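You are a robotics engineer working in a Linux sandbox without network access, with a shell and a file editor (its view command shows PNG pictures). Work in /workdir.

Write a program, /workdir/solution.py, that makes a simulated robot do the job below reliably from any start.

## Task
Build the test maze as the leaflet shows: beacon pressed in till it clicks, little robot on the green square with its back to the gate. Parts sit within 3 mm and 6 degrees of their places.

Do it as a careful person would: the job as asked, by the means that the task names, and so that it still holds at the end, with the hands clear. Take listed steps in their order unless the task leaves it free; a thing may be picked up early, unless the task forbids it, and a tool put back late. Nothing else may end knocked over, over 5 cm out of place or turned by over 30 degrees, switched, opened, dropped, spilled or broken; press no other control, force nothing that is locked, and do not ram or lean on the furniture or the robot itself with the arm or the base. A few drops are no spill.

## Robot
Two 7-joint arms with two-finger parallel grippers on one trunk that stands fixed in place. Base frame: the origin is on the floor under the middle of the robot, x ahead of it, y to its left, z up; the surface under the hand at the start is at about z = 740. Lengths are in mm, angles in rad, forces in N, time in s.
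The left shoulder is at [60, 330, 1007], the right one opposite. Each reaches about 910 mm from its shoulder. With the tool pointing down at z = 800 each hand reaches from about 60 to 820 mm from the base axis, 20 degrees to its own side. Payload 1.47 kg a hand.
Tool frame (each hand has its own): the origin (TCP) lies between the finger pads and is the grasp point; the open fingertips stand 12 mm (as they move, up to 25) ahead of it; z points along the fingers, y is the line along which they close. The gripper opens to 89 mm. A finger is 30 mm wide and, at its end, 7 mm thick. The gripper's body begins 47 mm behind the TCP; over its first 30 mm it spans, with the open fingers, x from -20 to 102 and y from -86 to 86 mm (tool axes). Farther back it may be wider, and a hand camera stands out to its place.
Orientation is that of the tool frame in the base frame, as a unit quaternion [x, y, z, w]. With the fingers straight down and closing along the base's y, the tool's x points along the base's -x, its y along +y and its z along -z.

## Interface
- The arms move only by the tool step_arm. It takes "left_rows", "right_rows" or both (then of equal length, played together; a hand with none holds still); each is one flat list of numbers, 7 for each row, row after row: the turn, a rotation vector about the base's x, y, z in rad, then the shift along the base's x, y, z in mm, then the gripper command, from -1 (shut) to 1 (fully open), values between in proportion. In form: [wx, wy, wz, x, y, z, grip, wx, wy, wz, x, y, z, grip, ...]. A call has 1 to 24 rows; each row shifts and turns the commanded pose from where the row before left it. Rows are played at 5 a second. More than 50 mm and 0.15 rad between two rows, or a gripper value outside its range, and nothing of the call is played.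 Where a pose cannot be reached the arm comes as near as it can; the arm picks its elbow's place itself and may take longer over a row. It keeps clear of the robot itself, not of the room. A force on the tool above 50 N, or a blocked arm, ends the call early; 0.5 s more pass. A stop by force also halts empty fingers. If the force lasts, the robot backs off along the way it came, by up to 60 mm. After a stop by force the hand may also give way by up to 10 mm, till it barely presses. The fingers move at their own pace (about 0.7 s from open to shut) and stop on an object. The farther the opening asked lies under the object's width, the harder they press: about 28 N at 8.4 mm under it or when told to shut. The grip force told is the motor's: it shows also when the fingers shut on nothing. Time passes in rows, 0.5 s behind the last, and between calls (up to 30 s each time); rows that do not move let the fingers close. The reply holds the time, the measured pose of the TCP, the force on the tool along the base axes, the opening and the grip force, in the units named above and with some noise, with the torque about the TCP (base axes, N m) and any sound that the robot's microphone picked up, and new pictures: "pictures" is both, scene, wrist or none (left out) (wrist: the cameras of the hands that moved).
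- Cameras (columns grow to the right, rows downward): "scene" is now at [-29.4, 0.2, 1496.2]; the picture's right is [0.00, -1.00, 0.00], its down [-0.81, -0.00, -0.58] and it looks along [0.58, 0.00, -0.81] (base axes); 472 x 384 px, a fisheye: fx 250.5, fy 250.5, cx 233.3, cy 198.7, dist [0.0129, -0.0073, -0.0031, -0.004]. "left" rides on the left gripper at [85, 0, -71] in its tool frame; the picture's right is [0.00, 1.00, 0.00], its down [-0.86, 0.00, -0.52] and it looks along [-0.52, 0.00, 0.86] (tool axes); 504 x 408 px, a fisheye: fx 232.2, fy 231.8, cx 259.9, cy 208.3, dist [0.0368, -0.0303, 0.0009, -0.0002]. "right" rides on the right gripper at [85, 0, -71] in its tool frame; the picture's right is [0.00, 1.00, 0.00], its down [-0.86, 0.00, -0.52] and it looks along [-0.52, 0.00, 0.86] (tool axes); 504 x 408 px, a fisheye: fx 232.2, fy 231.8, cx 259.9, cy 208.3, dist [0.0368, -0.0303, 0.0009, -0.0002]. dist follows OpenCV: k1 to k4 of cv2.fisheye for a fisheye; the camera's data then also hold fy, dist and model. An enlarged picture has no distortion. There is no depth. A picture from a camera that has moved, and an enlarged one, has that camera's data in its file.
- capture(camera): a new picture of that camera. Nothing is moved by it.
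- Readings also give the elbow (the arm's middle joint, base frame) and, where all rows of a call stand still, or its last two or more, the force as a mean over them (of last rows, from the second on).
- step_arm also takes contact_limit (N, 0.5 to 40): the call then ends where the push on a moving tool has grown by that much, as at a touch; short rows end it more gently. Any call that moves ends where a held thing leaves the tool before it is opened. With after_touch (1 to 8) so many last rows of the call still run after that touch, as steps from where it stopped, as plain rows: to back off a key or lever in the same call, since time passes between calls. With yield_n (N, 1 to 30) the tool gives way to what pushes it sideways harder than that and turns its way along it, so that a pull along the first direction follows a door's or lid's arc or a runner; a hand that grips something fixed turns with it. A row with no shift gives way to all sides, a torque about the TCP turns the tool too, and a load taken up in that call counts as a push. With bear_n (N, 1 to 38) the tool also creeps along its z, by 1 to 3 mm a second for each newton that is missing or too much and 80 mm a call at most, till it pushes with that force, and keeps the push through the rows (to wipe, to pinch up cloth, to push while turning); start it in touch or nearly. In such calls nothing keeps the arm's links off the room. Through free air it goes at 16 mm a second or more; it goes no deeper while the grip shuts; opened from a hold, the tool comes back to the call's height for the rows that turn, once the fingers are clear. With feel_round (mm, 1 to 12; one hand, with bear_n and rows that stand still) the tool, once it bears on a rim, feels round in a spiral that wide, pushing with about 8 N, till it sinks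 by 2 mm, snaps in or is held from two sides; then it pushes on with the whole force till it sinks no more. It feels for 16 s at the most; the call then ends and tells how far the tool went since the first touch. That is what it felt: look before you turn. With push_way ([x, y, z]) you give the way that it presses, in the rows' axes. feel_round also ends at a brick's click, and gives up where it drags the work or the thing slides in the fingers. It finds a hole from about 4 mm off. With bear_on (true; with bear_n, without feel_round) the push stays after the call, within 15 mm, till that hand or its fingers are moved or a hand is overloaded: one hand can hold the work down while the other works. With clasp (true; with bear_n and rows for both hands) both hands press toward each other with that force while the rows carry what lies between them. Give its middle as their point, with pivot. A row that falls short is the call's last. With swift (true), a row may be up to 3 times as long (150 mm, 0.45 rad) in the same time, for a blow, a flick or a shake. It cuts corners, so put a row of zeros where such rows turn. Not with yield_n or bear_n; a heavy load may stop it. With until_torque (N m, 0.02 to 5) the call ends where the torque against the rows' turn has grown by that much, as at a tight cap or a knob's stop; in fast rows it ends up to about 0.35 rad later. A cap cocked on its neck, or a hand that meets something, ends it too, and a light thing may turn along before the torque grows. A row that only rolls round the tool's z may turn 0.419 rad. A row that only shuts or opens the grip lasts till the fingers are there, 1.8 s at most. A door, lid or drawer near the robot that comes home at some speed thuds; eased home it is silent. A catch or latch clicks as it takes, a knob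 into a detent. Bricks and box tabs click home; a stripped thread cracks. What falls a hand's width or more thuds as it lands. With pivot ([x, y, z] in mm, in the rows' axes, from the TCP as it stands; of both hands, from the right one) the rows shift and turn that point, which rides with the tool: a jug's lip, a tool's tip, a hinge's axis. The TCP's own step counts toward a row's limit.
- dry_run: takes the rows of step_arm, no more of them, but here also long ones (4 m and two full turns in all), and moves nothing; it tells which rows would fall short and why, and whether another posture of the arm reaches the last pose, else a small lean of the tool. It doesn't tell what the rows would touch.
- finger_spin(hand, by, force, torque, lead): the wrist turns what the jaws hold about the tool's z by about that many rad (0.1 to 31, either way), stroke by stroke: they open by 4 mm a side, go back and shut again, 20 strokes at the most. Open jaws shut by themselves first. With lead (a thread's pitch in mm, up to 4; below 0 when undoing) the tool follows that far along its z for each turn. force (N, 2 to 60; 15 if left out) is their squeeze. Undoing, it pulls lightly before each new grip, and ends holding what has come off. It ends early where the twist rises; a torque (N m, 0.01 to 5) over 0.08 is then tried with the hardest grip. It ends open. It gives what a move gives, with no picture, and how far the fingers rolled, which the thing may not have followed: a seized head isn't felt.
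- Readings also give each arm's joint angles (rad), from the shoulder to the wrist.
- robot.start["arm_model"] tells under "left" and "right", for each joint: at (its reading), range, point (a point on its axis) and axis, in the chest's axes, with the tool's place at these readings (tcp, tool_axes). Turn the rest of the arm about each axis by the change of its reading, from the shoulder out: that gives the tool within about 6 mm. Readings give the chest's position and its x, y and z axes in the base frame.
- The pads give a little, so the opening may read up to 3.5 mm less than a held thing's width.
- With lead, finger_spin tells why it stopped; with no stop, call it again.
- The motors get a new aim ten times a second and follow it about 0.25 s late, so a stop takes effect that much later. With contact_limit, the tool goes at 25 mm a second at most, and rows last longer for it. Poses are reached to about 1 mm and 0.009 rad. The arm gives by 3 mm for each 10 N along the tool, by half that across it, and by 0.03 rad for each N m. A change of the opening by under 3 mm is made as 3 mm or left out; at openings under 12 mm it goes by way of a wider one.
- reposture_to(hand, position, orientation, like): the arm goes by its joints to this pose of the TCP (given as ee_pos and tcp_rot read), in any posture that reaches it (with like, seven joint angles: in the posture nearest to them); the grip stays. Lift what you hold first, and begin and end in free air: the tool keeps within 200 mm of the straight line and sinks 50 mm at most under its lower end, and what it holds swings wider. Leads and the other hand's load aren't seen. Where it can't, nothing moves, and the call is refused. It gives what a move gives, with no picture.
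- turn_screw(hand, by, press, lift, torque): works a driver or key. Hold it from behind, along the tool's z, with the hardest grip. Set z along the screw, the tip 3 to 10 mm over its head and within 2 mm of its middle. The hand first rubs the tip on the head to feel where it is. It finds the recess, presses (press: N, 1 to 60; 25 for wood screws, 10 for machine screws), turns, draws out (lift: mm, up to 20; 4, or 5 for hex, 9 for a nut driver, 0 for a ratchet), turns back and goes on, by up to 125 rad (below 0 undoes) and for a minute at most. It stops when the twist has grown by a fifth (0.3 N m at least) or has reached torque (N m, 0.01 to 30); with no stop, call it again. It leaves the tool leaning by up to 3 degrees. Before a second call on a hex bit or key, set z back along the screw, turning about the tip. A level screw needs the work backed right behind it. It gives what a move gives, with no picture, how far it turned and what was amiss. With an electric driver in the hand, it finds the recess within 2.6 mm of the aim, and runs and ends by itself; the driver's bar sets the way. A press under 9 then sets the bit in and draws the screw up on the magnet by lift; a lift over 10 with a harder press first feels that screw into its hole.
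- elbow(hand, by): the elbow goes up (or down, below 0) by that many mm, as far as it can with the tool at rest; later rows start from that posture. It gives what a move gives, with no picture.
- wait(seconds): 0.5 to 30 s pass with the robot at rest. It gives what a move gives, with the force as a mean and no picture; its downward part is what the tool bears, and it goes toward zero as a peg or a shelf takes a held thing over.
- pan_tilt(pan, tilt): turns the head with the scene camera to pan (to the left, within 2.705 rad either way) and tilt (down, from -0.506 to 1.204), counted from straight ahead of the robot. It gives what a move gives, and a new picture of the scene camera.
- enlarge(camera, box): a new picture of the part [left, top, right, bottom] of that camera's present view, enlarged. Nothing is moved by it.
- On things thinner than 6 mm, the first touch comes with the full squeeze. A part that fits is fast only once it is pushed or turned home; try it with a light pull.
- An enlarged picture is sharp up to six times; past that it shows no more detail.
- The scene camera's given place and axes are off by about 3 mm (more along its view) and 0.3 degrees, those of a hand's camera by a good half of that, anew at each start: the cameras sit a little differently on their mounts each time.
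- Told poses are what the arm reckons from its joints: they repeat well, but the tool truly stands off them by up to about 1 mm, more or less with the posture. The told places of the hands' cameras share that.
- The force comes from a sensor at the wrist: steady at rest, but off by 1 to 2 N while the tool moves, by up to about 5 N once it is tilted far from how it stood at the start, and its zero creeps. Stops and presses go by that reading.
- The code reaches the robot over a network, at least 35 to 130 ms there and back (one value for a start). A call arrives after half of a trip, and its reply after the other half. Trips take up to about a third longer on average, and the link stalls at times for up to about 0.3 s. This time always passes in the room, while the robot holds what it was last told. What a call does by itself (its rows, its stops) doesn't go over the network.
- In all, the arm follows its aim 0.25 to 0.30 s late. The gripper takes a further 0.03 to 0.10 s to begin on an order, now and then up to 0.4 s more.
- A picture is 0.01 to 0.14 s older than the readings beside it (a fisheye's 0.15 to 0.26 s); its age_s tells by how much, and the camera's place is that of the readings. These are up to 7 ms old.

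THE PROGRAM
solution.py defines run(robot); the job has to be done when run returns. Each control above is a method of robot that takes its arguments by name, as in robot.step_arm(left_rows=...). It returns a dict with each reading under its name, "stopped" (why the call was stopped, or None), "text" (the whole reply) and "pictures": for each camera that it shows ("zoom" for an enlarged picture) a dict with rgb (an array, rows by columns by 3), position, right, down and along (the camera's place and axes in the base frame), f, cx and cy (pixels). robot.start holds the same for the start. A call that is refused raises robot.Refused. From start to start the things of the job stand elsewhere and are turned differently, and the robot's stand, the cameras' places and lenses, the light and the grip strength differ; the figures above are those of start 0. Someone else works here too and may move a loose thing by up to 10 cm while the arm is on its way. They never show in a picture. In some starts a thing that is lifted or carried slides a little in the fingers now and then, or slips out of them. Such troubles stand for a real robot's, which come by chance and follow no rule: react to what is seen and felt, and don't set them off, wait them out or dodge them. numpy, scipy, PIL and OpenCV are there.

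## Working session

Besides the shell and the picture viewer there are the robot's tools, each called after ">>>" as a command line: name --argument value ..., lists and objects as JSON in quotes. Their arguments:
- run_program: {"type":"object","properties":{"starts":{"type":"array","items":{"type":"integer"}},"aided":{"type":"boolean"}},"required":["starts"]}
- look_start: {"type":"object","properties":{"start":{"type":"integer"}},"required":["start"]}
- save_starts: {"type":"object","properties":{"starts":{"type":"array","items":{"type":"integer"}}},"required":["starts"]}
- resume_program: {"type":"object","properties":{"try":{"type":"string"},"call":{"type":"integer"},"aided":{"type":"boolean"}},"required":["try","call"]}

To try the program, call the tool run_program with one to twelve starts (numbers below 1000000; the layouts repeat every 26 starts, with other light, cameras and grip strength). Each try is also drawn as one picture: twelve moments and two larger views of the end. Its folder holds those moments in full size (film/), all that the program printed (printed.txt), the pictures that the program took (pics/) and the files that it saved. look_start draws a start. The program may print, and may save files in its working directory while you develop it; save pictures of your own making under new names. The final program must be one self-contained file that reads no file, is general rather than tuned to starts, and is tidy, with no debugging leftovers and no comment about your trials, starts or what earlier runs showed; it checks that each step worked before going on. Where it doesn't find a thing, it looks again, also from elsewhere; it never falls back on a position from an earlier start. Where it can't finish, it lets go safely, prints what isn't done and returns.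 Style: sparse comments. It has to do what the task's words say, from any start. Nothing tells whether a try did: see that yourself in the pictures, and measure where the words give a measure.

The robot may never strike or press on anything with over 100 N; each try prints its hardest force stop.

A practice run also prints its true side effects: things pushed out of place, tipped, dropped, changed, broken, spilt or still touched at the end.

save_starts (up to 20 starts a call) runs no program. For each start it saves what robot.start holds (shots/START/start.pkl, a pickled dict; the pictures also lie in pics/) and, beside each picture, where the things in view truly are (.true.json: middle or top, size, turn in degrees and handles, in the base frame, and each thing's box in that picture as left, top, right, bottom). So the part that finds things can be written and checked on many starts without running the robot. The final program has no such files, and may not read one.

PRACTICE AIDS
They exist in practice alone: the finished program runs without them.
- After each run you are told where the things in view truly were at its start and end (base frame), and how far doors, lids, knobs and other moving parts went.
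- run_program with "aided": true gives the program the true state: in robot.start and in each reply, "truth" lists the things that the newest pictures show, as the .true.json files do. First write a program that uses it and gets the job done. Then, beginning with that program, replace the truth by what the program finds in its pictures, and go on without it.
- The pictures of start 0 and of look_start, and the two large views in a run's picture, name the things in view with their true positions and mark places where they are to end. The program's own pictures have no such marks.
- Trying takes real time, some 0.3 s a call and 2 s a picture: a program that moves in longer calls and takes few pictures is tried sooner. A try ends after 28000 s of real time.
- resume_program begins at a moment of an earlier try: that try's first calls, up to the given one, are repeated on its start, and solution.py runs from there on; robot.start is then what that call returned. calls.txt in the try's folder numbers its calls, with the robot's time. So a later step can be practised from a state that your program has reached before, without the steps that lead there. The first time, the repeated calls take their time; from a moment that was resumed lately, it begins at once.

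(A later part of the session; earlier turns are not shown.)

>>> run_program --starts '[0,1,3]'

```text
start 0: the program ran to its end; ended at 1663 s after 965 calls; force stops 0; side effects: none; picture: runs/019_start0/film.png
truly, at the start (base frame, mm): maze post middle [413.0, 236.0, 763.0], turned 91.0 degrees; maze post middle [562.0, 420.0, 763.0], turned -31.0 degrees; maze post middle [638.0, 397.0, 763.0], turned -11.0 degrees; maze post middle [707.0, 224.0, 763.0], turned 160.0 degrees; maze post middle [746.0, 238.0, 763.0], turned -23.0 degrees; maze post middle [439.0, 303.0, 763.0], turned 137.0 degrees; maze wall middle [389.0, -220.0, 758.0], turned 60.0 degrees; maze wall middle [698.0, -238.0, 763.0], turned -59.0 degrees; maze wall middle [874.0, -180.0, 758.0], turned 118.0 degrees; maze wall middle [480.0, -211.0, 758.0], turned 35.0 degrees; maze wall middle [376.0, -325.0, 758.0], turned 87.0 degrees; maze wall middle [786.0, -277.0, 758.0], turned -78.0 degrees; green gate middle [464.0, -304.0, 758.0], turned -93.0 degrees; little robot middle [530.0, 497.0, 766.0], turned 47.0 degrees; beacon middle [435.0, 416.0, 752.0], turned -176.0 degrees; post holder middle [600.0, 300.0, 748.0], turned -90.0 degrees
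truly, at the end (base frame, mm): maze post middle [574.0, -84.0, 768.0], turned 0.0 degrees; maze post middle [574.0, 84.0, 768.0], turned 0.0 degrees; maze post middle [658.0, 84.0, 768.0], turned 0.0 degrees; maze post middle [658.0, -84.0, 768.0], turned 90.0 degrees; maze post middle [574.0, 0.0, 768.0], turned 0.0 degrees; maze post middle [658.0, 0.0, 768.0], turned -90.0 degrees; maze wall middle [532.0, 84.0, 773.0], turned -180.0 degrees; maze wall middle [658.0, 42.0, 773.0], turned -89.0 degrees; maze wall middle [657.0, -126.0, 773.0], turned 90.0 degrees; maze wall middle [658.0, 126.0, 773.0], turned 91.0 degrees; maze wall middle [574.0, -42.0, 773.0], turned -89.0 degrees; maze wall middle [616.0, 0.0, 773.0], turned 180.0 degrees; green gate middle [490.0, 126.0, 773.0], turned 90.0 degrees; little robot middle [533.0, 125.0, 781.0], turned -90.0 degrees; beacon middle [700.0, 126.0, 781.0], turned -97.0 degrees
The board does not show well.
The beacon does not show well in the hand.
The beacon does not show well in the hand.
The beacon does not show well in the hand.
The board does not show well.
The beacon slipped out.
The wall does not go in.
The grasp of the gate at [461, -301, 783] failed.
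real 1285 cpu 218 calls 966 clock 1663

start 1: the program ran to its end; ended at 662 s after 419 calls; force stops 0; side effects: none; picture: runs/019_start1/film.png
truly, at the start (base frame, mm): maze post middle [748.0, 246.0, 763.0], turned 142.0 degrees; maze post middle [675.0, 217.0, 763.0], turned 169.0 degrees; maze post middle [642.0, 451.0, 763.0], turned 90.0 degrees; maze post middle [447.0, 315.0, 763.0], turned -40.0 degrees; maze post middle [555.0, 427.0, 763.0], turned 101.0 degrees; maze post middle [600.0, 421.0, 763.0], turned 86.0 degrees; maze wall middle [418.0, 63.0, 758.0], turned -100.0 degrees; maze wall middle [367.0, -252.0, 758.0], turned -115.0 degrees; maze wall middle [552.0, -223.0, 758.0], turned 159.0 degrees; maze wall middle [721.0, -432.0, 758.0], turned 73.0 degrees; maze wall middle [895.0, -265.0, 758.0], turned -113.0 degrees; maze wall middle [748.0, -223.0, 762.0], turned 74.0 degrees; green gate middle [534.0, -372.0, 745.0], turned -175.0 degrees; little robot middle [401.0, 368.0, 766.0], turned -82.0 degrees; beacon middle [557.0, 203.0, 752.0], turned 88.0 degrees; wall holder middle [615.0, -300.0, 747.0], turned -90.0 degrees
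truly, at the end (base frame, mm): maze post middle [574.0, -84.0, 768.0], turned 90.0 degrees; maze post middle [658.0, -84.0, 768.0], turned -180.0 degrees; maze post middle [574.0, 84.0, 768.0], turned 90.0 degrees; maze post middle [658.0, 0.0, 768.0], turned 0.0 degrees; maze post middle [658.0, 84.0, 768.0], turned 90.0 degrees; maze post middle [574.0, 0.0, 768.0], turned 90.0 degrees; maze wall middle [659.0, 126.0, 773.0], turned -90.0 degrees; maze wall middle [616.0, 0.0, 773.0], turned 0.0 degrees; maze wall middle [659.0, 42.0, 773.0], turned -90.0 degrees; maze wall middle [658.0, -126.0, 773.0], turned 90.0 degrees; maze wall middle [895.0, -265.0, 758.0], turned -113.0 degrees; maze wall middle [532.0, 84.0, 773.0], turned 0.0 degrees; green gate middle [534.0, -372.0, 745.0], turned -175.0 degrees; little robot middle [401.0, 368.0, 766.0], turned -82.0 degrees; beacon middle [700.0, 126.0, 781.0], turned -170.0 degrees
No way was found to bring a wall.
No way was found to bring a wall.
No way was found to bring a wall.
No way was found to bring a wall.
No way was found to bring a wall.
No way was found to bring a wall.
No way was found to bring a wall.
No way was found to bring a wall.
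No way was found to bring a wall.
real 509 cpu 67 calls 420 clock 662

start 3: the program ran to its end; ended at 409 s after 282 calls; force stops 0; side effects: maze beacon is still touched; picture: runs/019_start3/film.png
truly, at the start (base frame, mm): maze post middle [585.0, 247.0, 763.0], turned -76.0 degrees; maze post middle [691.0, 444.0, 763.0], turned -9.0 degrees; maze post middle [545.0, 497.0, 763.0], turned 54.0 degrees; maze post middle [623.0, 264.0, 763.0], turned 31.0 degrees; maze post middle [738.0, 437.0, 763.0], turned -45.0 degrees; maze post middle [469.0, 328.0, 763.0], turned 43.0 degrees; maze wall middle [416.0, -232.0, 758.0], turned -91.0 degrees; maze wall middle [519.0, -380.0, 758.0], turned 51.0 degrees; maze wall middle [637.0, -313.0, 763.0], turned -138.0 degrees; maze wall middle [584.0, -154.0, 758.0], turned 4.0 degrees; maze wall middle [893.0, -223.0, 758.0], turned -63.0 degrees; maze wall middle [817.0, -212.0, 764.0], turned 5.0 degrees; green gate middle [413.0, -53.0, 758.0], turned -124.0 degrees; little robot middle [422.0, 149.0, 766.0], turned 167.0 degrees; beacon middle [500.0, 109.0, 752.0], turned 73.0 degrees; wall holder middle [665.0, -250.0, 747.0], turned -90.0 degrees
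truly, at the end (base frame, mm): maze post middle [708.0, -34.0, 768.0], turned 0.0 degrees; maze post middle [708.0, 134.0, 768.0], turned 0.0 degrees; maze post middle [624.0, 134.0, 768.0], turned 0.0 degrees; maze post middle [624.0, -34.0, 768.0], turned 90.0 degrees; maze post middle [708.0, 50.0, 768.0], turned -90.0 degrees; maze wall middle [416.0, -232.0, 758.0], turned -91.0 degrees; maze wall middle [519.0, -380.0, 758.0], turned 51.0 degrees; maze wall middle [638.0, -313.0, 763.0], turned -139.0 degrees; maze wall middle [584.0, -154.0, 758.0], turned 4.0 degrees; maze wall middle [893.0, -223.0, 758.0], turned -63.0 degrees; maze wall middle [818.0, -212.0, 764.0], turned 5.0 degrees; green gate middle [413.0, -53.0, 758.0], turned -124.0 degrees; little robot middle [422.0, 149.0, 766.0], turned 167.0 degrees; beacon middle [229.0, -469.0, 1109.0], turned -155.0 degrees
The beacon met something.
The beacon met something.
The beacon met something.
The beacon met something.
The beacon met something.
The beacon met something.
The beacon met something.
The hand fell short.
There is no place for the beacon.
real 347 cpu 43 calls 283 clock 409
```

```bash
cd /workdir && ls && ls runs | tail -20 && wc -l src/*.py dev/*.py && cat dev/mk.sh dev/debug.py dev/wrap.py
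```

```text
dev
old
pics
runs
shots
solution.py
src
start0
011_start29
011_start30
011_start31
011_start32
011_start33
011_start34
011_start35
011_start36
011_start37
011_start38
012_start0
013_start0
014_start0
015_start0
016_start0
017_start0
018_start0
019_start0
019_start1
019_start3
   105 src/10_geometry.py
   295 src/20_shapes.py
   351 src/30_vision.py
   150 src/40_arm.py
   301 src/45_scene.py
   150 src/50_rig.py
   321 src/60_plan.py
   530 src/70_job.py
    13 dev/ba.py
    16 dev/ba2.py
    15 dev/ba3.py
    37 dev/base.py
    19 dev/c12.py
    17 dev/c13.py
    16 dev/c14.py
    22 dev/close.py
    10 dev/d1.py
     6 dev/d2.py
    31 dev/debug.py
    21 dev/detect.py
    11 dev/ed.py
    91 dev/lib.py
     1 dev/model.py
    16 dev/mont.py
    41 dev/pfit.py
     6 dev/pfit2.py
    26 dev/plan1.py
    36 dev/t1.py
    49 dev/t2.py
    38 dev/t3.py
    12 dev/t4.py
    28 dev/t5.py
    42 dev/tri.py
    30 dev/util.py
    34 dev/wrap.py
  2887 total
#!/bin/sh
cd /workdir && cat src/*.py dev/debug.py $1 dev/wrap.py > solution.py && python3 -m pyflakes solution.py 2>/dev/null | head; python3 -c "import ast;ast.parse(open('/workdir/solution.py').read())"


np.set_printoptions(precision=2, suppress=True, linewidth=200)
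KEPT = []
MOST_TROUBLES = 8
import builtins
def log(*a):
    with open('debug.txt', 'a') as f: builtins.print(*a, file=f)
def print(*a):
    log('!!', *a); builtins.print(*a)
_look = Rig.look
def _tagged(self, camera, points):
    view = _look(self, camera, points)
    view.tag = (CALLS[0], camera, self.gains[camera].copy(), self.tool(camera) if camera in HANDS else None, self.width(camera) if camera in HANDS else None)
    return view
Rig.look = _tagged
CALLS = [0]
def keep(name, views, scene=None, extra=(), before=(), world=None):
    things = (scene.things() if scene else []) + list(extra)
    flat = lambda ts: [(t.kind, t.pose, t.goal) for t in ts]
    KEPT.append(dict(name=name, views=[(getattr(v, 'tag', None), v.pose, v.focal, v.centre) for v in views], extra=flat(extra), before=flat(before),
                     world=flat((world or scene).things()) if (world or scene) else None, call=CALLS[0]))
    for j, view in enumerate(views):
        im = np.clip(view.image ** 0.7 * 255, 0, 255).astype(np.uint8)[:, :, ::-1].copy()
        for t in things:
            e = t.shape.edges[outline(t.shape.edges, apply(inverse(t.pose), view.eye[None]))[0]]
            e = e[in_sight(t.shape, t.pose, e[:, :3], view, [o for o in things if o is not t])]
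            for u, v in view.project(apply(t.pose, e[:, :3])):
                cv2.circle(im, (int(round(u * 8)), int(round(v * 8))), 6, (0, 255, 0), -1, cv2.LINE_AA, 3)
        cv2.imwrite('k%03d_%s%s.jpg' % (len(KEPT), name, j or ''), im)
    log('   [k%03d %s c%d]' % (len(KEPT), name, CALLS[0]))


_run = run
def run(robot):
    import pickle, time
    calls = []
    class Logged:
        start = robot.start
        Refused = robot.Refused
        def __getattr__(self, name):
            def f(**kw):
                CALLS[0] = len(calls)
                try:
                    r = getattr(robot, name)(**kw)
                except robot.Refused as e:
                    calls.append((name, kw, str(e))); raise
                calls.append((name, kw, slim(r)))
                for line in r['text'].split('\n'):
                    if name != 'enlarge' and 'every row' not in line and not line.startswith(('clock', 'left', 'right', 'chest', 'head')) and 'as was asked' not in line:
                        log('      >>', line[:150])
                return r
            return f
    def slim(r):
        r = dict(r)
        r['pictures'] = {c: {k: v for k, v in p.items() if k != 'rgb'} for c, p in (r.get('pictures') or {}).items()}
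        return r
    calls.append(('start', {}, slim(robot.start)))
    t = time.time(); c = time.process_time()
    try:
        _run(Logged())
    finally:
        pickle.dump(calls, open('log.pkl', 'wb'))
        pickle.dump(KEPT, open('kept.pkl', 'wb'))
        print('real %.0f cpu %.0f calls %d clock %.0f' % (time.time() - t, time.process_time() - c, len(calls), [l[2] for l in calls if isinstance(l[2], dict) and 'clock' in l[2]][-1]['clock']))
```

```bash
cd /workdir && cat src/10_geometry.py src/20_shapes.py src/30_vision.py
```

```text
"""Builds the test maze from its leaflet: posts, beacon, walls, little robot, gate."""
import itertools

import cv2
import numpy as np
from scipy.spatial import ConvexHull
from scipy.spatial.transform import Rotation

X, Y, Z = np.eye(3)
HANDS = ('left', 'right')
RNG = np.random.default_rng(0)


# ---------------------------------------------------------------- frames

def frame(p=(0, 0, 0), R=None):
    """A 4 x 4 pose, or a stack of them."""
    p = np.asarray(p, float)
    R = np.eye(3) if R is None else np.asarray(R)
    T = np.zeros(np.broadcast_shapes(p.shape[:-1], R.shape[:-2]) + (4, 4))
    T[..., :3, :3], T[..., :3, 3], T[..., 3, 3] = R, p, 1
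    return T


def rotation(vector):
    vector = np.asarray(vector, float)
    return Rotation.from_rotvec(vector.reshape(-1, 3)).as_matrix().reshape(vector.shape + (3,))


def turn(axis, degrees):
    return frame(R=rotation(np.radians(degrees)[..., None] * axis))


def rotvec(R):
    return Rotation.from_matrix(R.reshape(-1, 3, 3)).as_rotvec().reshape(R.shape[:-1])


def inverse(T):
    R = np.swapaxes(T[..., :3, :3], -1, -2)
    return frame(-(R @ T[..., :3, 3:])[..., 0], R)


def apply(T, points):
    return points @ np.swapaxes(T[..., :3, :3], -1, -2) + T[..., None, :3, 3]


def shifted(T, vector):
    return frame(vector) @ T


def nudged(T, steps, about):
    """T shifted by steps[..., :3] and turned by steps[..., 3:] about a point."""
    R = rotation(steps[..., 3:])
    return frame(about + steps[..., :3] - R @ about, R) @ T


def difference(A, B):
    """The shift and the rotation vector that take pose B to pose A."""
    return A[..., :3, 3] - B[..., :3, 3], rotvec(A[..., :3, :3] @ np.swapaxes(B[..., :3, :3], -1, -2))


def apart(A, B):
    """About how far, in mm, two poses put a thing of a part's size apart."""
    shift, twist = difference(A, B)
    return norm(shift) + 40 * norm(twist)


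def norm(v):
    return np.linalg.norm(v, axis=-1)


def unit(v):
    return v / (norm(v)[..., None] + 1e-12)


def ramp(value, low, high):
    return np.clip((value - low) / (high - low), 0, 1)


def combinations(*values):
    return np.array(list(itertools.product(*values)), float)


def heading(T):
    return np.degrees(np.arctan2(T[1, 0], T[0, 0]))


def lean(T):
    return np.degrees(np.arccos(np.clip(T[..., 2, 2], -1, 1)))


def levelled(T):
    return frame(T[:3, 3]) @ turn(Z, heading(T))


def pointing_down(position, yaw):
    return frame(position) @ turn(Z, yaw) @ turn(Y, 180)


def around(point, radius, height):
    """Points that bound an upright cylinder about a point."""
    angles = np.arange(8) * np.pi / 4
    return point + np.array([(radius * np.cos(a), radius * np.sin(a), z) for a in angles for z in span(height)])


# ---------------------------------------------------------------- shapes

GREY, RED, GREEN, YELLOW, ORANGE, BLUE, WOOD, DARK, PLAIN = range(9)
PITCH, SLAB, HEIGHT, PEG = 84.0, 15.0, 36.0, 10.0


class Solid:
    """A convex piece with one colour, and perhaps another on top."""

    def __init__(self, points, colour, top=None):
        self.points = np.array(points, float)
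        planes = ConvexHull(self.points).equations
        self.planes = planes[np.unique(planes.round(4) + 0.0, axis=0, return_index=True)[1]]
        on = abs(self.planes[:, :3] @ self.points.T + self.planes[:, 3:]) < 1e-4
        self.faces, self.edges = [], []
        for plane, mask in zip(self.planes, on):
            normal, corners = plane[:3], self.points[mask]
            spokes = corners - corners.mean(0)
            order = np.argsort(np.arctan2(np.cross(spokes[0], spokes) @ normal, spokes @ spokes[0]))
            self.faces.append((corners[order], normal, top if top is not None and normal[2] > 0.99 else colour))
        for i, j in itertools.combinations(range(len(on)), 2):
            ends = self.points[on[i] & on[j]]
            if len(ends) >= 2:
                along = ends @ np.cross(self.planes[i, :3], self.planes[j, :3])
                self.edges.append((ends[[along.argmin(), along.argmax()]], self.planes[i, :3], self.planes[j, :3]))


def ring(x, y, z):
    return [(a, b, z) for a in x for b in y]


def block(x, y, z, colour, top=None):
    return Solid(ring(x, y, z[0]) + ring(x, y, z[1]), colour, top)


def prism(outline, z, colour):
    return Solid([(x, y, h) for x, y in outline for h in z], colour)


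def lathe(profile, colour, T=np.eye(4), sides=20):
    angles = np.arange(sides) * 2 * np.pi / sides
    points = [(r * np.cos(a), r * np.sin(a), z) for r, z in profile for a in angles]
    return Solid(apply(T, np.array(points)), colour)


def span(half, middle=0.0):
    return middle - half, middle + half


def boxes_of(*extents):
    """Boxes, given by their x, y and z ranges, as poses and half sizes."""
    extents = np.sort(np.array(extents, float), -1)
    return frame(extents.mean(-1)), (extents[..., 1] - extents[..., 0]) / 2


class Shape:
    """Convex solids, sampled along their edges and over their faces, and boxes that bound them."""

    def __init__(self, solids, extents, spacing=2.0):
        self.solids = solids
        self.boxes, self.halves = boxes_of(*extents)
        self.corners = np.vstack([s.points for s in solids])
        self.middle = (self.corners.min(0) + self.corners.max(0)) / 2
        self.radius = norm(self.corners - self.middle).max()
        count = max(len(s.planes) for s in solids)
        self.planes = np.array([s.planes[np.arange(count) % len(s.planes)] for s in solids])
        edges, spots = [], []
        for solid in solids:
            for (a, b), left, right in solid.edges:
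                n = max(1, round(norm(b - a) / spacing))
                for t in (np.arange(n) + 0.5) / n:
                    edges.append([*(a + t * (b - a)), *unit(b - a), *left, *right, norm(b - a) / n])
            for corners, normal, colour in solid.faces:
                if colour < DARK:
                    spots += [[*p, *normal, area, colour] for p, area in face_spots(corners, normal, 2 * spacing)]
        edges, spots = np.array(edges), np.array(spots).reshape(-1, 8)
        self.edges = edges[~self.inside(edges[:, :3] + 0.03 * unit(edges[:, 6:9] + edges[:, 9:12]))]
        self.spots = spots[~self.inside(spots[:, :3] + 0.03 * spots[:, 3:6])]

    def inside(self, points):
        inside = np.zeros(len(points), bool)
        for solid in self.solids:
            inside |= (points @ solid.planes[:, :3].T + solid.planes[:, 3]).max(1) < -0.005
        return inside


def face_spots(corners, normal, spacing):
    sides = np.roll(corners, -1, 0) - corners
    u = unit(sides[norm(sides).argmax()])
    axes = np.array([u, np.cross(normal, u)])
    flat = (corners - corners[0]) @ axes.T
    low, size = flat.min(0), np.ptp(flat, axis=0)
    counts = np.maximum(1, np.round(size / spacing)).astype(int)
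    grid = (np.indices(counts).reshape(2, -1).T + 0.5) / counts * size + low
    points = corners[0] + grid @ axes
    keep = (np.cross(sides, points[:, None] - corners) @ normal).min(1) > -1e-6
    return [(p, size.prod() / counts.prod()) for p in points[keep]]


def post_solids(x=0.0, y=0.0, peg=True):
    solids = [block(span(4.5, x), span(4.5, y), (0, 35), GREY, RED)]
    for a, b in itertools.product((-1, 1), repeat=2):
        wide = (x + 2.4 * a, x + 8 * a), (y + 2.4 * b, y + 8 * b)
        narrow = (x + 3.5 * a, x + 8 * a), (y + 3.5 * b, y + 8 * b)
        solids.append(Solid(ring(*wide, 0) + ring(*wide, 34.8) + ring(*narrow, HEIGHT), GREY))
    if peg:
        solids.append(Solid(ring(span(5), span(5), 0) + ring(span(5), span(5), -8.5)
                            + ring(span(3.5), span(3.5), -PEG), GREY))
    return solids


def wall_shape(side, top):
    solids = [block(span(33.4), span(5), (0, HEIGHT), side, top)]
    for a in (-1, 1):
        solids.append(Solid(ring((33.4 * a, 37 * a), span(2), 35.4) + ring((33.4 * a, 37 * a), span(2), 3)
                            + ring((33.4 * a, 35.5 * a), span(1), 0), side))
    return Shape(solids, [(span(33.4), span(5), (0, HEIGHT)), (span(37), span(2), (0, HEIGHT))])


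def beacon_shape():
    return Shape([lathe([(12, 0), (12, 46.8), (11.3, 47.5)], YELLOW),
                  lathe([(9.4, 47.5), (9.4, 55.3), (7.2, 60.2), (3.7, 62.2)], ORANGE),
                  lathe([(4.8, 0), (4.8, -7.3), (3, -9.8)], DARK, sides=12)],
                 [(span(12), span(12), (0, 47.5)), (span(9), span(9), (47.5, 62)), (span(5), span(5), (-PEG, 0))])


def robot_shape():
    plate = [(x, y * s) for x, y in ((-25.5, 16), (13.7, 16), (25.5, 8)) for s in (-1, 1)]
    solids = [block((-21.5, 8.2), span(11.8), (5, 51.2), BLUE), prism(plate, (3.4, 5), BLUE),
              block((-19.7, -8.2), span(4), (51.2, 52), GREY),
              prism([(-8.2, -10.3), (-8.2, 10.3), (6.4, 0)], (51.2, 52), GREY)]
    for s in (-1, 1):
        solids.append(lathe([(11, -2.3), (11, 2.3)], DARK, frame((-8.5, 19.7 * s, 11)) @ turn(X, 90), 16))
        solids.append(block(span(3, 17.5), span(2.3, 6.6 * s), (5, 9), DARK))
    return Shape(solids, [((-21.7, 8.3), span(12), (0, 52)), (span(11, -8.5), span(22.5), (0, 22)),
                          (span(25.5), span(16), (0, 9))])


def node(row, column):
    """A grid point in the board's frame; rows count from the gate's side, columns from the left."""
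    return np.array([(row - 1.5) * PITCH, (2 - column) * PITCH, 0])


def slot(a, b):
    return frame((node(*a) + node(*b)) / 2) @ turn(Z, 90 * (a[0] == b[0]))


NODES = list(itertools.product(range(4), range(5)))
HOLES = [n for n in NODES if 0 < n[0] < 3 and 0 < n[1] < 4]
LINKS = [(a, b) for a in NODES for b in ((a[0] + 1, a[1]), (a[0], a[1] + 1)) if b in NODES]
INNER = [link for link in LINKS if link[0] in HOLES or link[1] in HOLES]
GATEWAY = ((0, 0), (0, 1))
START, SOCKET = node(0.5, 0.5), node(2.5, 0.5)


def board_shape():
    solids = [block(span(144), span(186), (-SLAB, 0), DARK)]
    extents = [(span(144), span(186), (-SLAB, 0))]
    for s in (-1, 1):
        extents += [(span(11), (186 * s, 206 * s), (-SLAB, 3 - SLAB)), (span(5), span(5, 196 * s), (-SLAB, 6 - SLAB))]
        solids.append(block(*extents[-2], PLAIN))
    for n in NODES:
        x, y, _ = node(*n)
        if n in HOLES:
            solids.append(block(span(5.3, x), span(5.3, y), (0, 0.02), DARK))
        else:
            solids += post_solids(x, y, peg=False)
            extents.append((span(8, x), span(8, y), (0, HEIGHT)))
    for a, b in LINKS:
        if (a, b) not in INNER + [GATEWAY]:
            x, y, _ = slot(a, b)[:3, 3]
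            halves = (5, 33.4) if a[0] == b[0] else (33.4, 5)
            extents.append((span(halves[0], x), span(halves[1], y), (0, HEIGHT)))
            solids.append(block(*extents[-1], GREY, RED))
    for (x, y, _), half, z, colour in ((START, 31, 0.02, GREEN), (SOCKET, 31, 0.02, YELLOW),
                                       (SOCKET, 15, 0.06, DARK), (SOCKET, 5.3, 0.1, DARK)):
        solids.append(block(span(half, x), span(half, y), (z - 0.02, z), colour))
    return Shape(solids, extents, spacing=4.0)


def leaflet_shape():
    """A sheet on a wedge; z runs up the sheet. Only its margin has a sure colour."""
    shape = Shape([Solid([(x, y, z) for x, z in ((0, 0), (0, 297), (4, -2), (133, 74)) for y in span(210)], GREY)],
                  [((0, 133), span(210), (-3, 297))], spacing=4.0)
    _, y, z, facing = shape.spots[:, :4].T
    shape.spots = shape.spots[(facing < -0.99) & ((abs(y) > 196) | (z < 10))]
    shape.edges = shape.edges[shape.edges[:, 0] < 0.1]
    return shape


def plain_shape(extent, colour, spacing, extents=None):
    return Shape([block(*extent, colour)], extents or [extent], spacing)


SHAPES = {
    'post': Shape(post_solids(), [(span(8), span(8), (0, HEIGHT)), (span(5), span(5), (-PEG, 0))]),
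    'wall': wall_shape(GREY, RED),
    'gate': wall_shape(GREEN, GREEN),
    'beacon': beacon_shape(),
    'robot': robot_shape(),
    'board': board_shape(),
    'post holder': plain_shape((span(100), span(50), (0, 16)), WOOD, 6),
    'wall holder': plain_shape((span(139), span(44), (0, 8)), WOOD, 6,
                               [(span(139), span(44), (0, 8)), (span(133), span(30), (0, 14))]),
    'leaflet': leaflet_shape(),
}
PARTS = {'post': 6, 'wall': 6, 'gate': 1, 'beacon': 1, 'robot': 1}
SYMMETRY = {'post': 4, 'wall': 2, 'gate': 2, 'beacon': 180, 'robot': 1}


def twins(kind, pose):
    """The poses in which a part looks the same."""
    return pose @ turn(Z, np.arange(SYMMETRY[kind]) * 360 / SYMMETRY[kind])


def nearest_twin(kind, pose, other):
    poses = twins(kind, pose)
    return poses[norm(difference(poses, other)[1]).argmin()]


def misfit(kind, pose, place):
    """How far a part is from a place, in mm and in degrees."""
    pose, middle = nearest_twin(kind, pose, place), SHAPES[kind].middle[None]
    return norm(apply(pose, middle) - apply(place, middle))[0], np.degrees(norm(difference(pose, place)[1]))


class Thing:
    def __init__(self, kind, pose, shape=None):
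        self.kind, self.pose, self.shape = kind, pose, shape or SHAPES[kind]
        self.goal, self.misses = None, []
        self.score, self.quality = 0.0, 0.0

    @property
    def middle(self):
        return apply(self.pose, self.shape.middle[None])[0]

    def __str__(self):
        return f'{self.kind} at {self.middle.round().astype(int).tolist()}'


def boxes_in(things):
    if not things:
        return np.zeros((0, 4, 4)), np.zeros((0, 3))
    return (np.concatenate([t.pose @ t.shape.boxes for t in things]),
            np.concatenate([t.shape.halves for t in things]))


def clearance(boxes, halves, others, cap=10.0, sweep=(0, 0, 0)):
    """The gap, up to cap, between each set of boxes and some things, all along a straight sweep."""
    least = np.full(len(boxes), cap)
    if not len(boxes):
        return least
    fixed, sizes = boxes_in(others)
    halves, sweep = np.broadcast_to(halves, boxes.shape[:-2] + (3,)), np.broadcast_to(sweep, (len(boxes), 3))
    extent, fixed_extent = ((abs(b[..., :3, :3]) @ h[..., None])[..., 0] for b, h in ((boxes, halves), (fixed, sizes)))
    low = boxes[..., :3, 3] - extent - cap + np.minimum(sweep, 0)[:, None]
    high = boxes[..., :3, 3] + extent + cap + np.maximum(sweep, 0)[:, None]
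    fixed_low, fixed_high = fixed[:, :3, 3] - fixed_extent, fixed[:, :3, 3] + fixed_extent
    for j in np.flatnonzero(((low.min((0, 1)) < fixed_high) & (high.max((0, 1)) > fixed_low)).all(1)):
        n, k = np.nonzero(((low < fixed_high[j]) & (high > fixed_low[j])).all(2) & (least > -6)[:, None])
        A, way = inverse(fixed[j]) @ boxes[n, k], sweep[n] @ fixed[j, :3, :3]
        gaps = separation(A, halves[n, k], sizes[j], way, np.eye(3))
        close = gaps < cap
        n, k, A, way = n[close], k[close], A[close], way[close]
        own = np.swapaxes(A[:, :3, :3], 1, 2)
        edges = np.concatenate([np.broadcast_to(np.eye(3), own.shape), unit(way)[:, None]], 1)
        axes = np.concatenate([own, np.cross(own[:, :, None], edges[:, None]).reshape(-1, 12, 3)], 1)
        np.minimum.at(least, n, np.maximum(gaps[close], separation(A, halves[n, k], sizes[j], way, axes)))
< truncated lines 374-478 >
...self.grain(point)
        stretch = norm(point - self.eye) / (own * self.focal)
        middle, reach = self.project(point), 1.15 * radius * stretch / own + 3
        low = np.clip(middle - reach, 0, self.size).astype(int)
        high = np.clip(middle + reach, 0, self.size).astype(int)
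        scale = min(1.0, own / grain)
        if ((high - low) * scale).min() < 6:
            return None

        def cut(image):
            image = np.ascontiguousarray(image[low[1]:high[1], low[0]:high[0]])
            layers = [cv2.resize(c, None, fx=scale, fy=scale, interpolation=cv2.INTER_AREA) for c in cv2.split(image)]
            return cv2.merge(layers)

        patch = View(cut(self.image), self.pose, self.focal * scale, (self.centre - low + 0.5) * scale - 0.5,
                     cut(self.valid), cut(self.known))
        patch.hand, patch.floor = self.hand, self.floor
        return patch

    def ahead(self, corners):
        """The part of a polygon that lies in front of the camera."""
        depths = (corners - self.eye) @ self.pose[:3, 2] - 15
        if depths.min() > 0:
            return corners
        kept = []
        for a, b, s, t in zip(corners, np.roll(corners, -1, 0), depths, np.roll(depths, -1)):
            kept += [a] * int(s > 0) + ([a + (b - a) * s / (s - t)] if s * t < 0 else [])
        return np.array(kept)

    def mark(self, things, margin=1.5):
        """Notes which colours these things put where."""
        for thing in things:
            layers = {}
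            for solid in thing.shape.solids:
                for corners, normal, colour in solid.faces:
                    corners = self.ahead(apply(thing.pose, corners))
                    if len(corners) and (self.eye - corners[0]) @ thing.pose[:3, :3] @ normal > 0:
                        colour = PLAIN if thing.kind == 'leaflet' else colour
                        layers.setdefault(colour, []).append(np.clip(self.project(corners), -3e4, 3e4))
            pixels = int(np.clip(round(margin / self.grain(thing.middle)), 1, 12))
            for colour, outlines in layers.items():
                points = np.vstack(outlines)
                low = np.clip(points.min(0) - pixels - 1, 0, self.size).astype(int)
                high = np.clip(points.max(0) + pixels + 2, 0, self.size).astype(int)
                if (high > low).all():
                    layer = np.zeros((high - low)[::-1], np.uint8)
                    for outline in outlines:
                        cv2.fillConvexPoly(layer, np.round((outline - low) * 8).astype(np.int32), 255, shift=3)
                    self.known[low[1]:high[1], low[0]:high[0], colour] |= grown(layer, pixels)
        known = self.known[::4, ::4]
        ground = (known[..., DARK] > 0) & (known.sum(2) == 255) & (self.valid[::4, ::4] > 0.5)
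        if ground.sum() > 50:
            self.floor = np.percentile(self.image[::4, ::4][ground].mean(1), 80)

    def evidence(self):
        """Per colour: +1 where it shows unexplained, 0 where a known thing may hide it, else -1.

        Two more layers hold the strength and the doubled direction of unexplained edges."""
        image = blur(self.image, 0.7)
        colours, known = colour_maps(image), self.known.astype(np.float32) / 255
        unsure = 0.0
        if self.floor:
            unsure = known[..., DARK] * colours[..., GREY] * ramp(image.mean(2) / self.floor, 1.7, 1.3)
            colours[..., GREY] -= unsure
        explained = np.maximum((colours * known[..., :PLAIN])[..., :WOOD].max(2), known[..., PLAIN])
        explained = np.maximum(explained, known[..., GREY] * (1 - colours[..., RED:WOOD].max(2)))
        fresh = colours[..., :DARK] * (1 - known[..., :DARK]) * (1 - known[..., PLAIN:])
        faces = fresh - (1 - colours[..., :DARK]) * (1 - explained[..., None])
        faces[..., GREY] = np.minimum(faces[..., GREY] + 0.7 * unsure, fresh[..., GREY])
        root = np.sqrt(image)
        gx, gy = cv2.Sobel(root, -1, 1, 0) / 8, cv2.Sobel(root, -1, 0, 1) / 8
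        xx, yy, xy = (gx * gx).mean(2), (gy * gy).mean(2), (gx * gy).mean(2)
        gain = 1 / (np.maximum(xx + yy, 0.5 * grown(xx + yy, 1)) + 0.012 ** 2) * (1 - explained)
        edges = np.dstack([(xx - yy) * gain, 2 * xy * gain])
        return np.dstack([faces, edges]) * self.valid[..., None]


def mosaic(tiles, level, xs, ys, grain):
    """Pictures from one place, joined into one that looks straight down."""
    eye = tiles[0].eye
    pose = frame(eye, np.array([-Y, -X, -Z]).T)
    size = int((ys[1] - ys[0]) / grain), int((xs[1] - xs[0]) / grain)
    whole = View(np.zeros(size[::-1] + (3,), np.float32), pose, (eye[2] - level) / grain,
                 ((ys[1] - eye[1]) / grain, (xs[1] - eye[0]) / grain))
    total = np.zeros(size[::-1], np.float32)
    for tile in tiles:
        warp = whole.matrix[:, :3] @ np.linalg.inv(tile.matrix[:, :3])
        u, v = (np.minimum(np.arange(n), np.arange(n)[::-1]).astype(np.float32) for n in tile.size)
        weight = cv2.warpPerspective(np.outer(v, u) * (tile.focal / 1000) ** 3, warp, size).astype(np.float32)
        whole.image += cv2.warpPerspective(tile.image, warp, size) * weight[..., None]
        total += weight
    whole.image /= total[..., None] + 1e-9
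    whole.valid = cv2.erode((total > 0).astype(np.float32), np.ones((9, 9)))
    whole.hand = tiles[0].hand
    return whole


# ---------------------------------------------------------------- fitting shapes to pictures

def blocked(points, eye, planes, slack):
    """Which points convex solids, grown by slack, hide from the eye."""
    if not len(planes) or not len(points):
        return np.zeros(len(points), bool)
    normals = planes[..., :3].reshape(-1, 3).T.astype(np.float32)
    start = (points.astype(np.float32) @ normals).reshape(len(points), *planes.shape[:2]) + planes[..., 3] - slack
    end = planes[..., :3] @ eye + planes[..., 3] - slack
    with np.errstate(divide='ignore', invalid='ignore'):
        t = start / (start - end)
    enter = np.where(start > 0, np.where(end < 0, t, 2), 0).max(2)
    leave = np.where((start <= 0) & (end > 0), t, 1).min(2)
    return (enter < leave).any(1)


def box_planes(boxes, halves):
    normals = np.concatenate([boxes[:, :3, :3], -boxes[:, :3, :3]], 2).transpose(0, 2, 1)
    offsets = -(normals @ boxes[:, :3, 3:])[..., 0] - np.tile(halves, 2)
    return np.concatenate([normals, offsets[..., None]], 2)


def in_sight(shape, pose, points, view, others):
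    """Which of a shape's points are seen, past itself, the hand and other things."""
    world = apply(pose, points)
    seen = view.shows(world, 3)
    boxes, halves = boxes_in(list(others) + view.hand)
    middle = apply(pose, shape.middle[None])[0]
    line = view.eye - middle
    along = np.clip((boxes[:, :3, 3] - middle) @ line / (line @ line), 0, 1)
    near = norm(middle + along[:, None] * line - boxes[:, :3, 3]) < shape.radius + norm(halves)
    towards = world[seen] + 2.0 * unit(view.eye - world[seen])
    seen[seen] = ~blocked(towards, view.eye, box_planes(boxes[near], halves[near]), 0.3)
    seen[seen] = ~blocked(points[seen], apply(inverse(pose), view.eye[None])[0], shape.planes, -0.02)
    return seen


def outline(edges, eyes):
    """Which edge samples show as lines from each eye: creases and silhouettes."""
    left, right = (eyes @ edges[:, k:k + 3].T > (edges[:, :3] * edges[:, k:k + 3]).sum(1) for k in (6, 9))
    sharp = (edges[:, 6:9] * edges[:, 9:12]).sum(1) < 0.75
    return (left ^ right) | (left & right & sharp)


def thinned(rows, weights, count):
    """About `count` of the rows, drawn evenly by weight, and the weight each stands for."""
    if len(rows) <= count:
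        return rows, weights
    marks = (np.arange(count) + 0.5) / count * weights.sum()
    order = np.argsort((np.arange(len(rows)) * 0.618034) % 1)
    return rows[order[np.searchsorted(np.cumsum(weights[order]), marks)]], np.full(count, weights.sum() / count)


class Matcher:
    """Rates poses of a shape near a point against some views."""
    COLOUR_WEIGHT = np.array([0.6, 3, 1.5, 1.5, 2.5, 1.5, 1])
    EDGE_WEIGHT = 3.0

    def __init__(self, views, point, radius, grain):
        patches = [view.patch(point, radius, grain) for view in views]
        self.layers = [(p, np.pad(p.evidence(), ((1, 1), (1, 1), (0, 0)))) for p in patches if p is not None]
        self.samples, self.local = [], False

    def choose(self, shape, count, pose=None, others=()):
        """Picks the samples to use; with a pose, those seen at that pose."""
        self.samples, self.local = [], pose is not None
        for view, _ in self.layers:
            spots, edges = shape.spots, shape.edges
            if pose is not None:
                eye = apply(inverse(pose), view.eye[None])
                spots = spots[((eye - spots[:, :3]) * spots[:, 3:6]).sum(1) > 0]
                edges = edges[outline(edges, eye)[0]]
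                spots = spots[in_sight(shape, pose, spots[:, :3], view, others)]
                edges = edges[in_sight(shape, pose, edges[:, :3], view, others)]
            weights = spots[:, 6] * self.COLOUR_WEIGHT[spots[:, 7].astype(int)]
            self.samples.append(thinned(spots, weights, count) + thinned(edges, edges[:, 12], count))
        return self

    def rate(self, poses):
        """The score of each pose, and the most that it could have scored."""
        score, most = np.zeros(len(poses)), np.full(len(poses), 1e-9)
        for (view, maps), (spots, areas, edges, lengths) in zip(self.layers, self.samples):
            M = (view.matrix @ poses).astype(np.float32)
            eyes = apply(inverse(poses), view.eye[None])[:, 0]

            def locate(points):
                p = M[..., :3] @ points.T.astype(np.float32) + M[..., 3:]
                u, v = p[:, 0] / p[:, 2], p[:, 1] / p[:, 2]
                column = np.clip(u + 1.5, 0, maps.shape[1] - 1).astype(np.intp)
                row = np.clip(v + 1.5, 0, maps.shape[0] - 1).astype(np.intp)
                return u, v, (row * maps.shape[1] + column) * maps.shape[2]

            facing = eyes @ spots[:, 3:6].T - (spots[:, :3] * spots[:, 3:6]).sum(1)
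            weights = np.maximum(facing / norm(eyes)[:, None], 0) * areas
            score += (maps.take(locate(spots[:, :3])[2] + spots[:, 7].astype(np.intp)) * weights).sum(1)
            most += weights.sum(1)
            u, v, index = locate(edges[:, :3])
            d = M[..., :3] @ edges[:, 3:6].T.astype(np.float32)
            du, dv = d[:, 0] - u * d[:, 2], d[:, 1] - v * d[:, 2]
            square = du * du + dv * dv + 1e-6
            response = (maps.take(index + DARK) * (dv * dv - du * du) - maps.take(index + DARK + 1) * 2 * du * dv) / square
            weights = outline(edges, eyes) * lengths * np.minimum(np.sqrt(square) / view.focal, 1) * self.EDGE_WEIGHT
            score += (response * weights).sum(1)
            most += weights.sum(1)
        return score, most

    def best(self, poses):
        return poses[self.ranking(poses)]

    def ranking(self, poses):
        score, most = np.hstack([self.rate(poses[i:i + 2000]) for i in range(0, len(poses) + 1, 2000)])
        return np.argsort(-score / most if self.local else -score)

    def climb(self, shape, pose, spread, rounds=5, count=150, axes=np.eye(3)):
        """Cross-entropy search about a pose; spread is in mm and degrees along the given axes."""
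        about = apply(pose, shape.middle[None])[0]
        mean, deviation = np.zeros(6), np.array(spread, float) * np.repeat([1, np.pi / 180], 3)
        basis = np.kron(np.eye(2), axes).T
        for _ in range(rounds):
            steps = mean + RNG.standard_normal((count, 6)) * deviation
            steps[0] = mean
            best = steps[self.ranking(nudged(pose, steps @ basis, about))[:count // 12]]
            mean, deviation = best.mean(0), 0.7 * best.std(0) + 0.25 * deviation
        return nudged(pose, mean @ basis, about)


def edge_offsets(view, points, tangents, reach):
    """How far from each point, across its edge, the picture has one; and how much to trust that."""
    uv = view.project(points)
    along = unit(view.project(points + 0.1 * tangents) - uv)
    across = along[:, ::-1] * (1, -1)
    steps = np.arange(-reach - 1.5, reach + 1.6, 0.5)
    lines = uv[:, None] + steps[:, None] * across[:, None]
    profile = sum(sample(view.smooth, lines + k * along[:, None]) for k in (-1.5, 0, 1.5)) / 3
    slope = norm(profile[:, 2:] - profile[:, :-2]) / np.sqrt(3)
    before, peak, after = slope[:, :-2], slope[:, 1:-1], slope[:, 2:]
    offsets = steps[2:-2] + 0.25 * (before - after) / np.minimum(before - 2 * peak + after, -1e-9)
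    strength = peak ** 2 / (peak ** 2 + 0.012 ** 2) * (peak >= before) * (peak > after)
    choice = (strength * np.exp(-0.5 * np.minimum((offsets / (0.6 * reach)) ** 2, 50))).argmax(1)
    rows = np.arange(len(uv))
    return uv, across, np.clip(offsets[rows, choice], -reach, reach), strength[rows, choice]


def refine(shape, pose, views, others, prior, spread, axes=np.eye(3), about=None, reach=1.5):
    """Fits a shape's edges to the views' edges, held to a prior pose. Gives the pose and the share that fits."""
    if about is None:
        about = apply(prior, shape.middle[None])[0]
    stiffness = np.kron(np.eye(2), axes).T / (np.array(spread) * np.repeat([1, np.pi / 180], 3))[:, None]
    sets = []
    for view in views:
        edges = shape.edges[outline(shape.edges, apply(inverse(pose), view.eye[None]))[0]]
        edges = edges[in_sight(shape, pose, edges[:, :3], view, others)]
        if len(edges) >= 6:
            if not hasattr(view, 'smooth'):
                view.smooth = blur(view.image, 0.8)
            sets.append((view, edges))
    share = 0.0
    for distance in (reach, reach, 0.7 * reach, 0.5 * reach, 0.4, 0.3, 0.3) if sets else ():
        rows, values, fits = [], [], []
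        for view, edges in sets:
            points = apply(pose, edges[:, :3])
            grain = view.grain(points.mean(0))
            pixels = max(distance / grain, 1.5)
            uv, across, offset, strength = edge_offsets(view, points, edges[:, 3:6] @ pose[:3, :3].T, round(2 * pixels) / 2)
            slope = np.stack([((view.project(points + 0.01 * e) - uv) * across).sum(1) * 100 for e in np.eye(3)], 1)
            weight = np.sqrt(strength / (1 + (2.5 * offset / pixels) ** 2)) / max(1.0, 0.25 / grain)
            rows.append(np.hstack([slope, np.cross(points - about, slope)]) * weight[:, None])
            values.append(offset * weight)
            fits.append((abs(offset) < max(0.8, 0.3 / grain)) * (strength > 0.4))
        change = pose @ inverse(prior)
        error = np.r_[apply(change, about[None])[0] - about, rotvec(change[:3, :3])]
        A, b = np.vstack(rows + [stiffness]), np.concatenate(values + [-stiffness @ error])
        pose = nudged(pose, np.linalg.solve(A.T @ A, A.T @ b), about)
        share = np.concatenate(fits).mean()
    return pose, share
```

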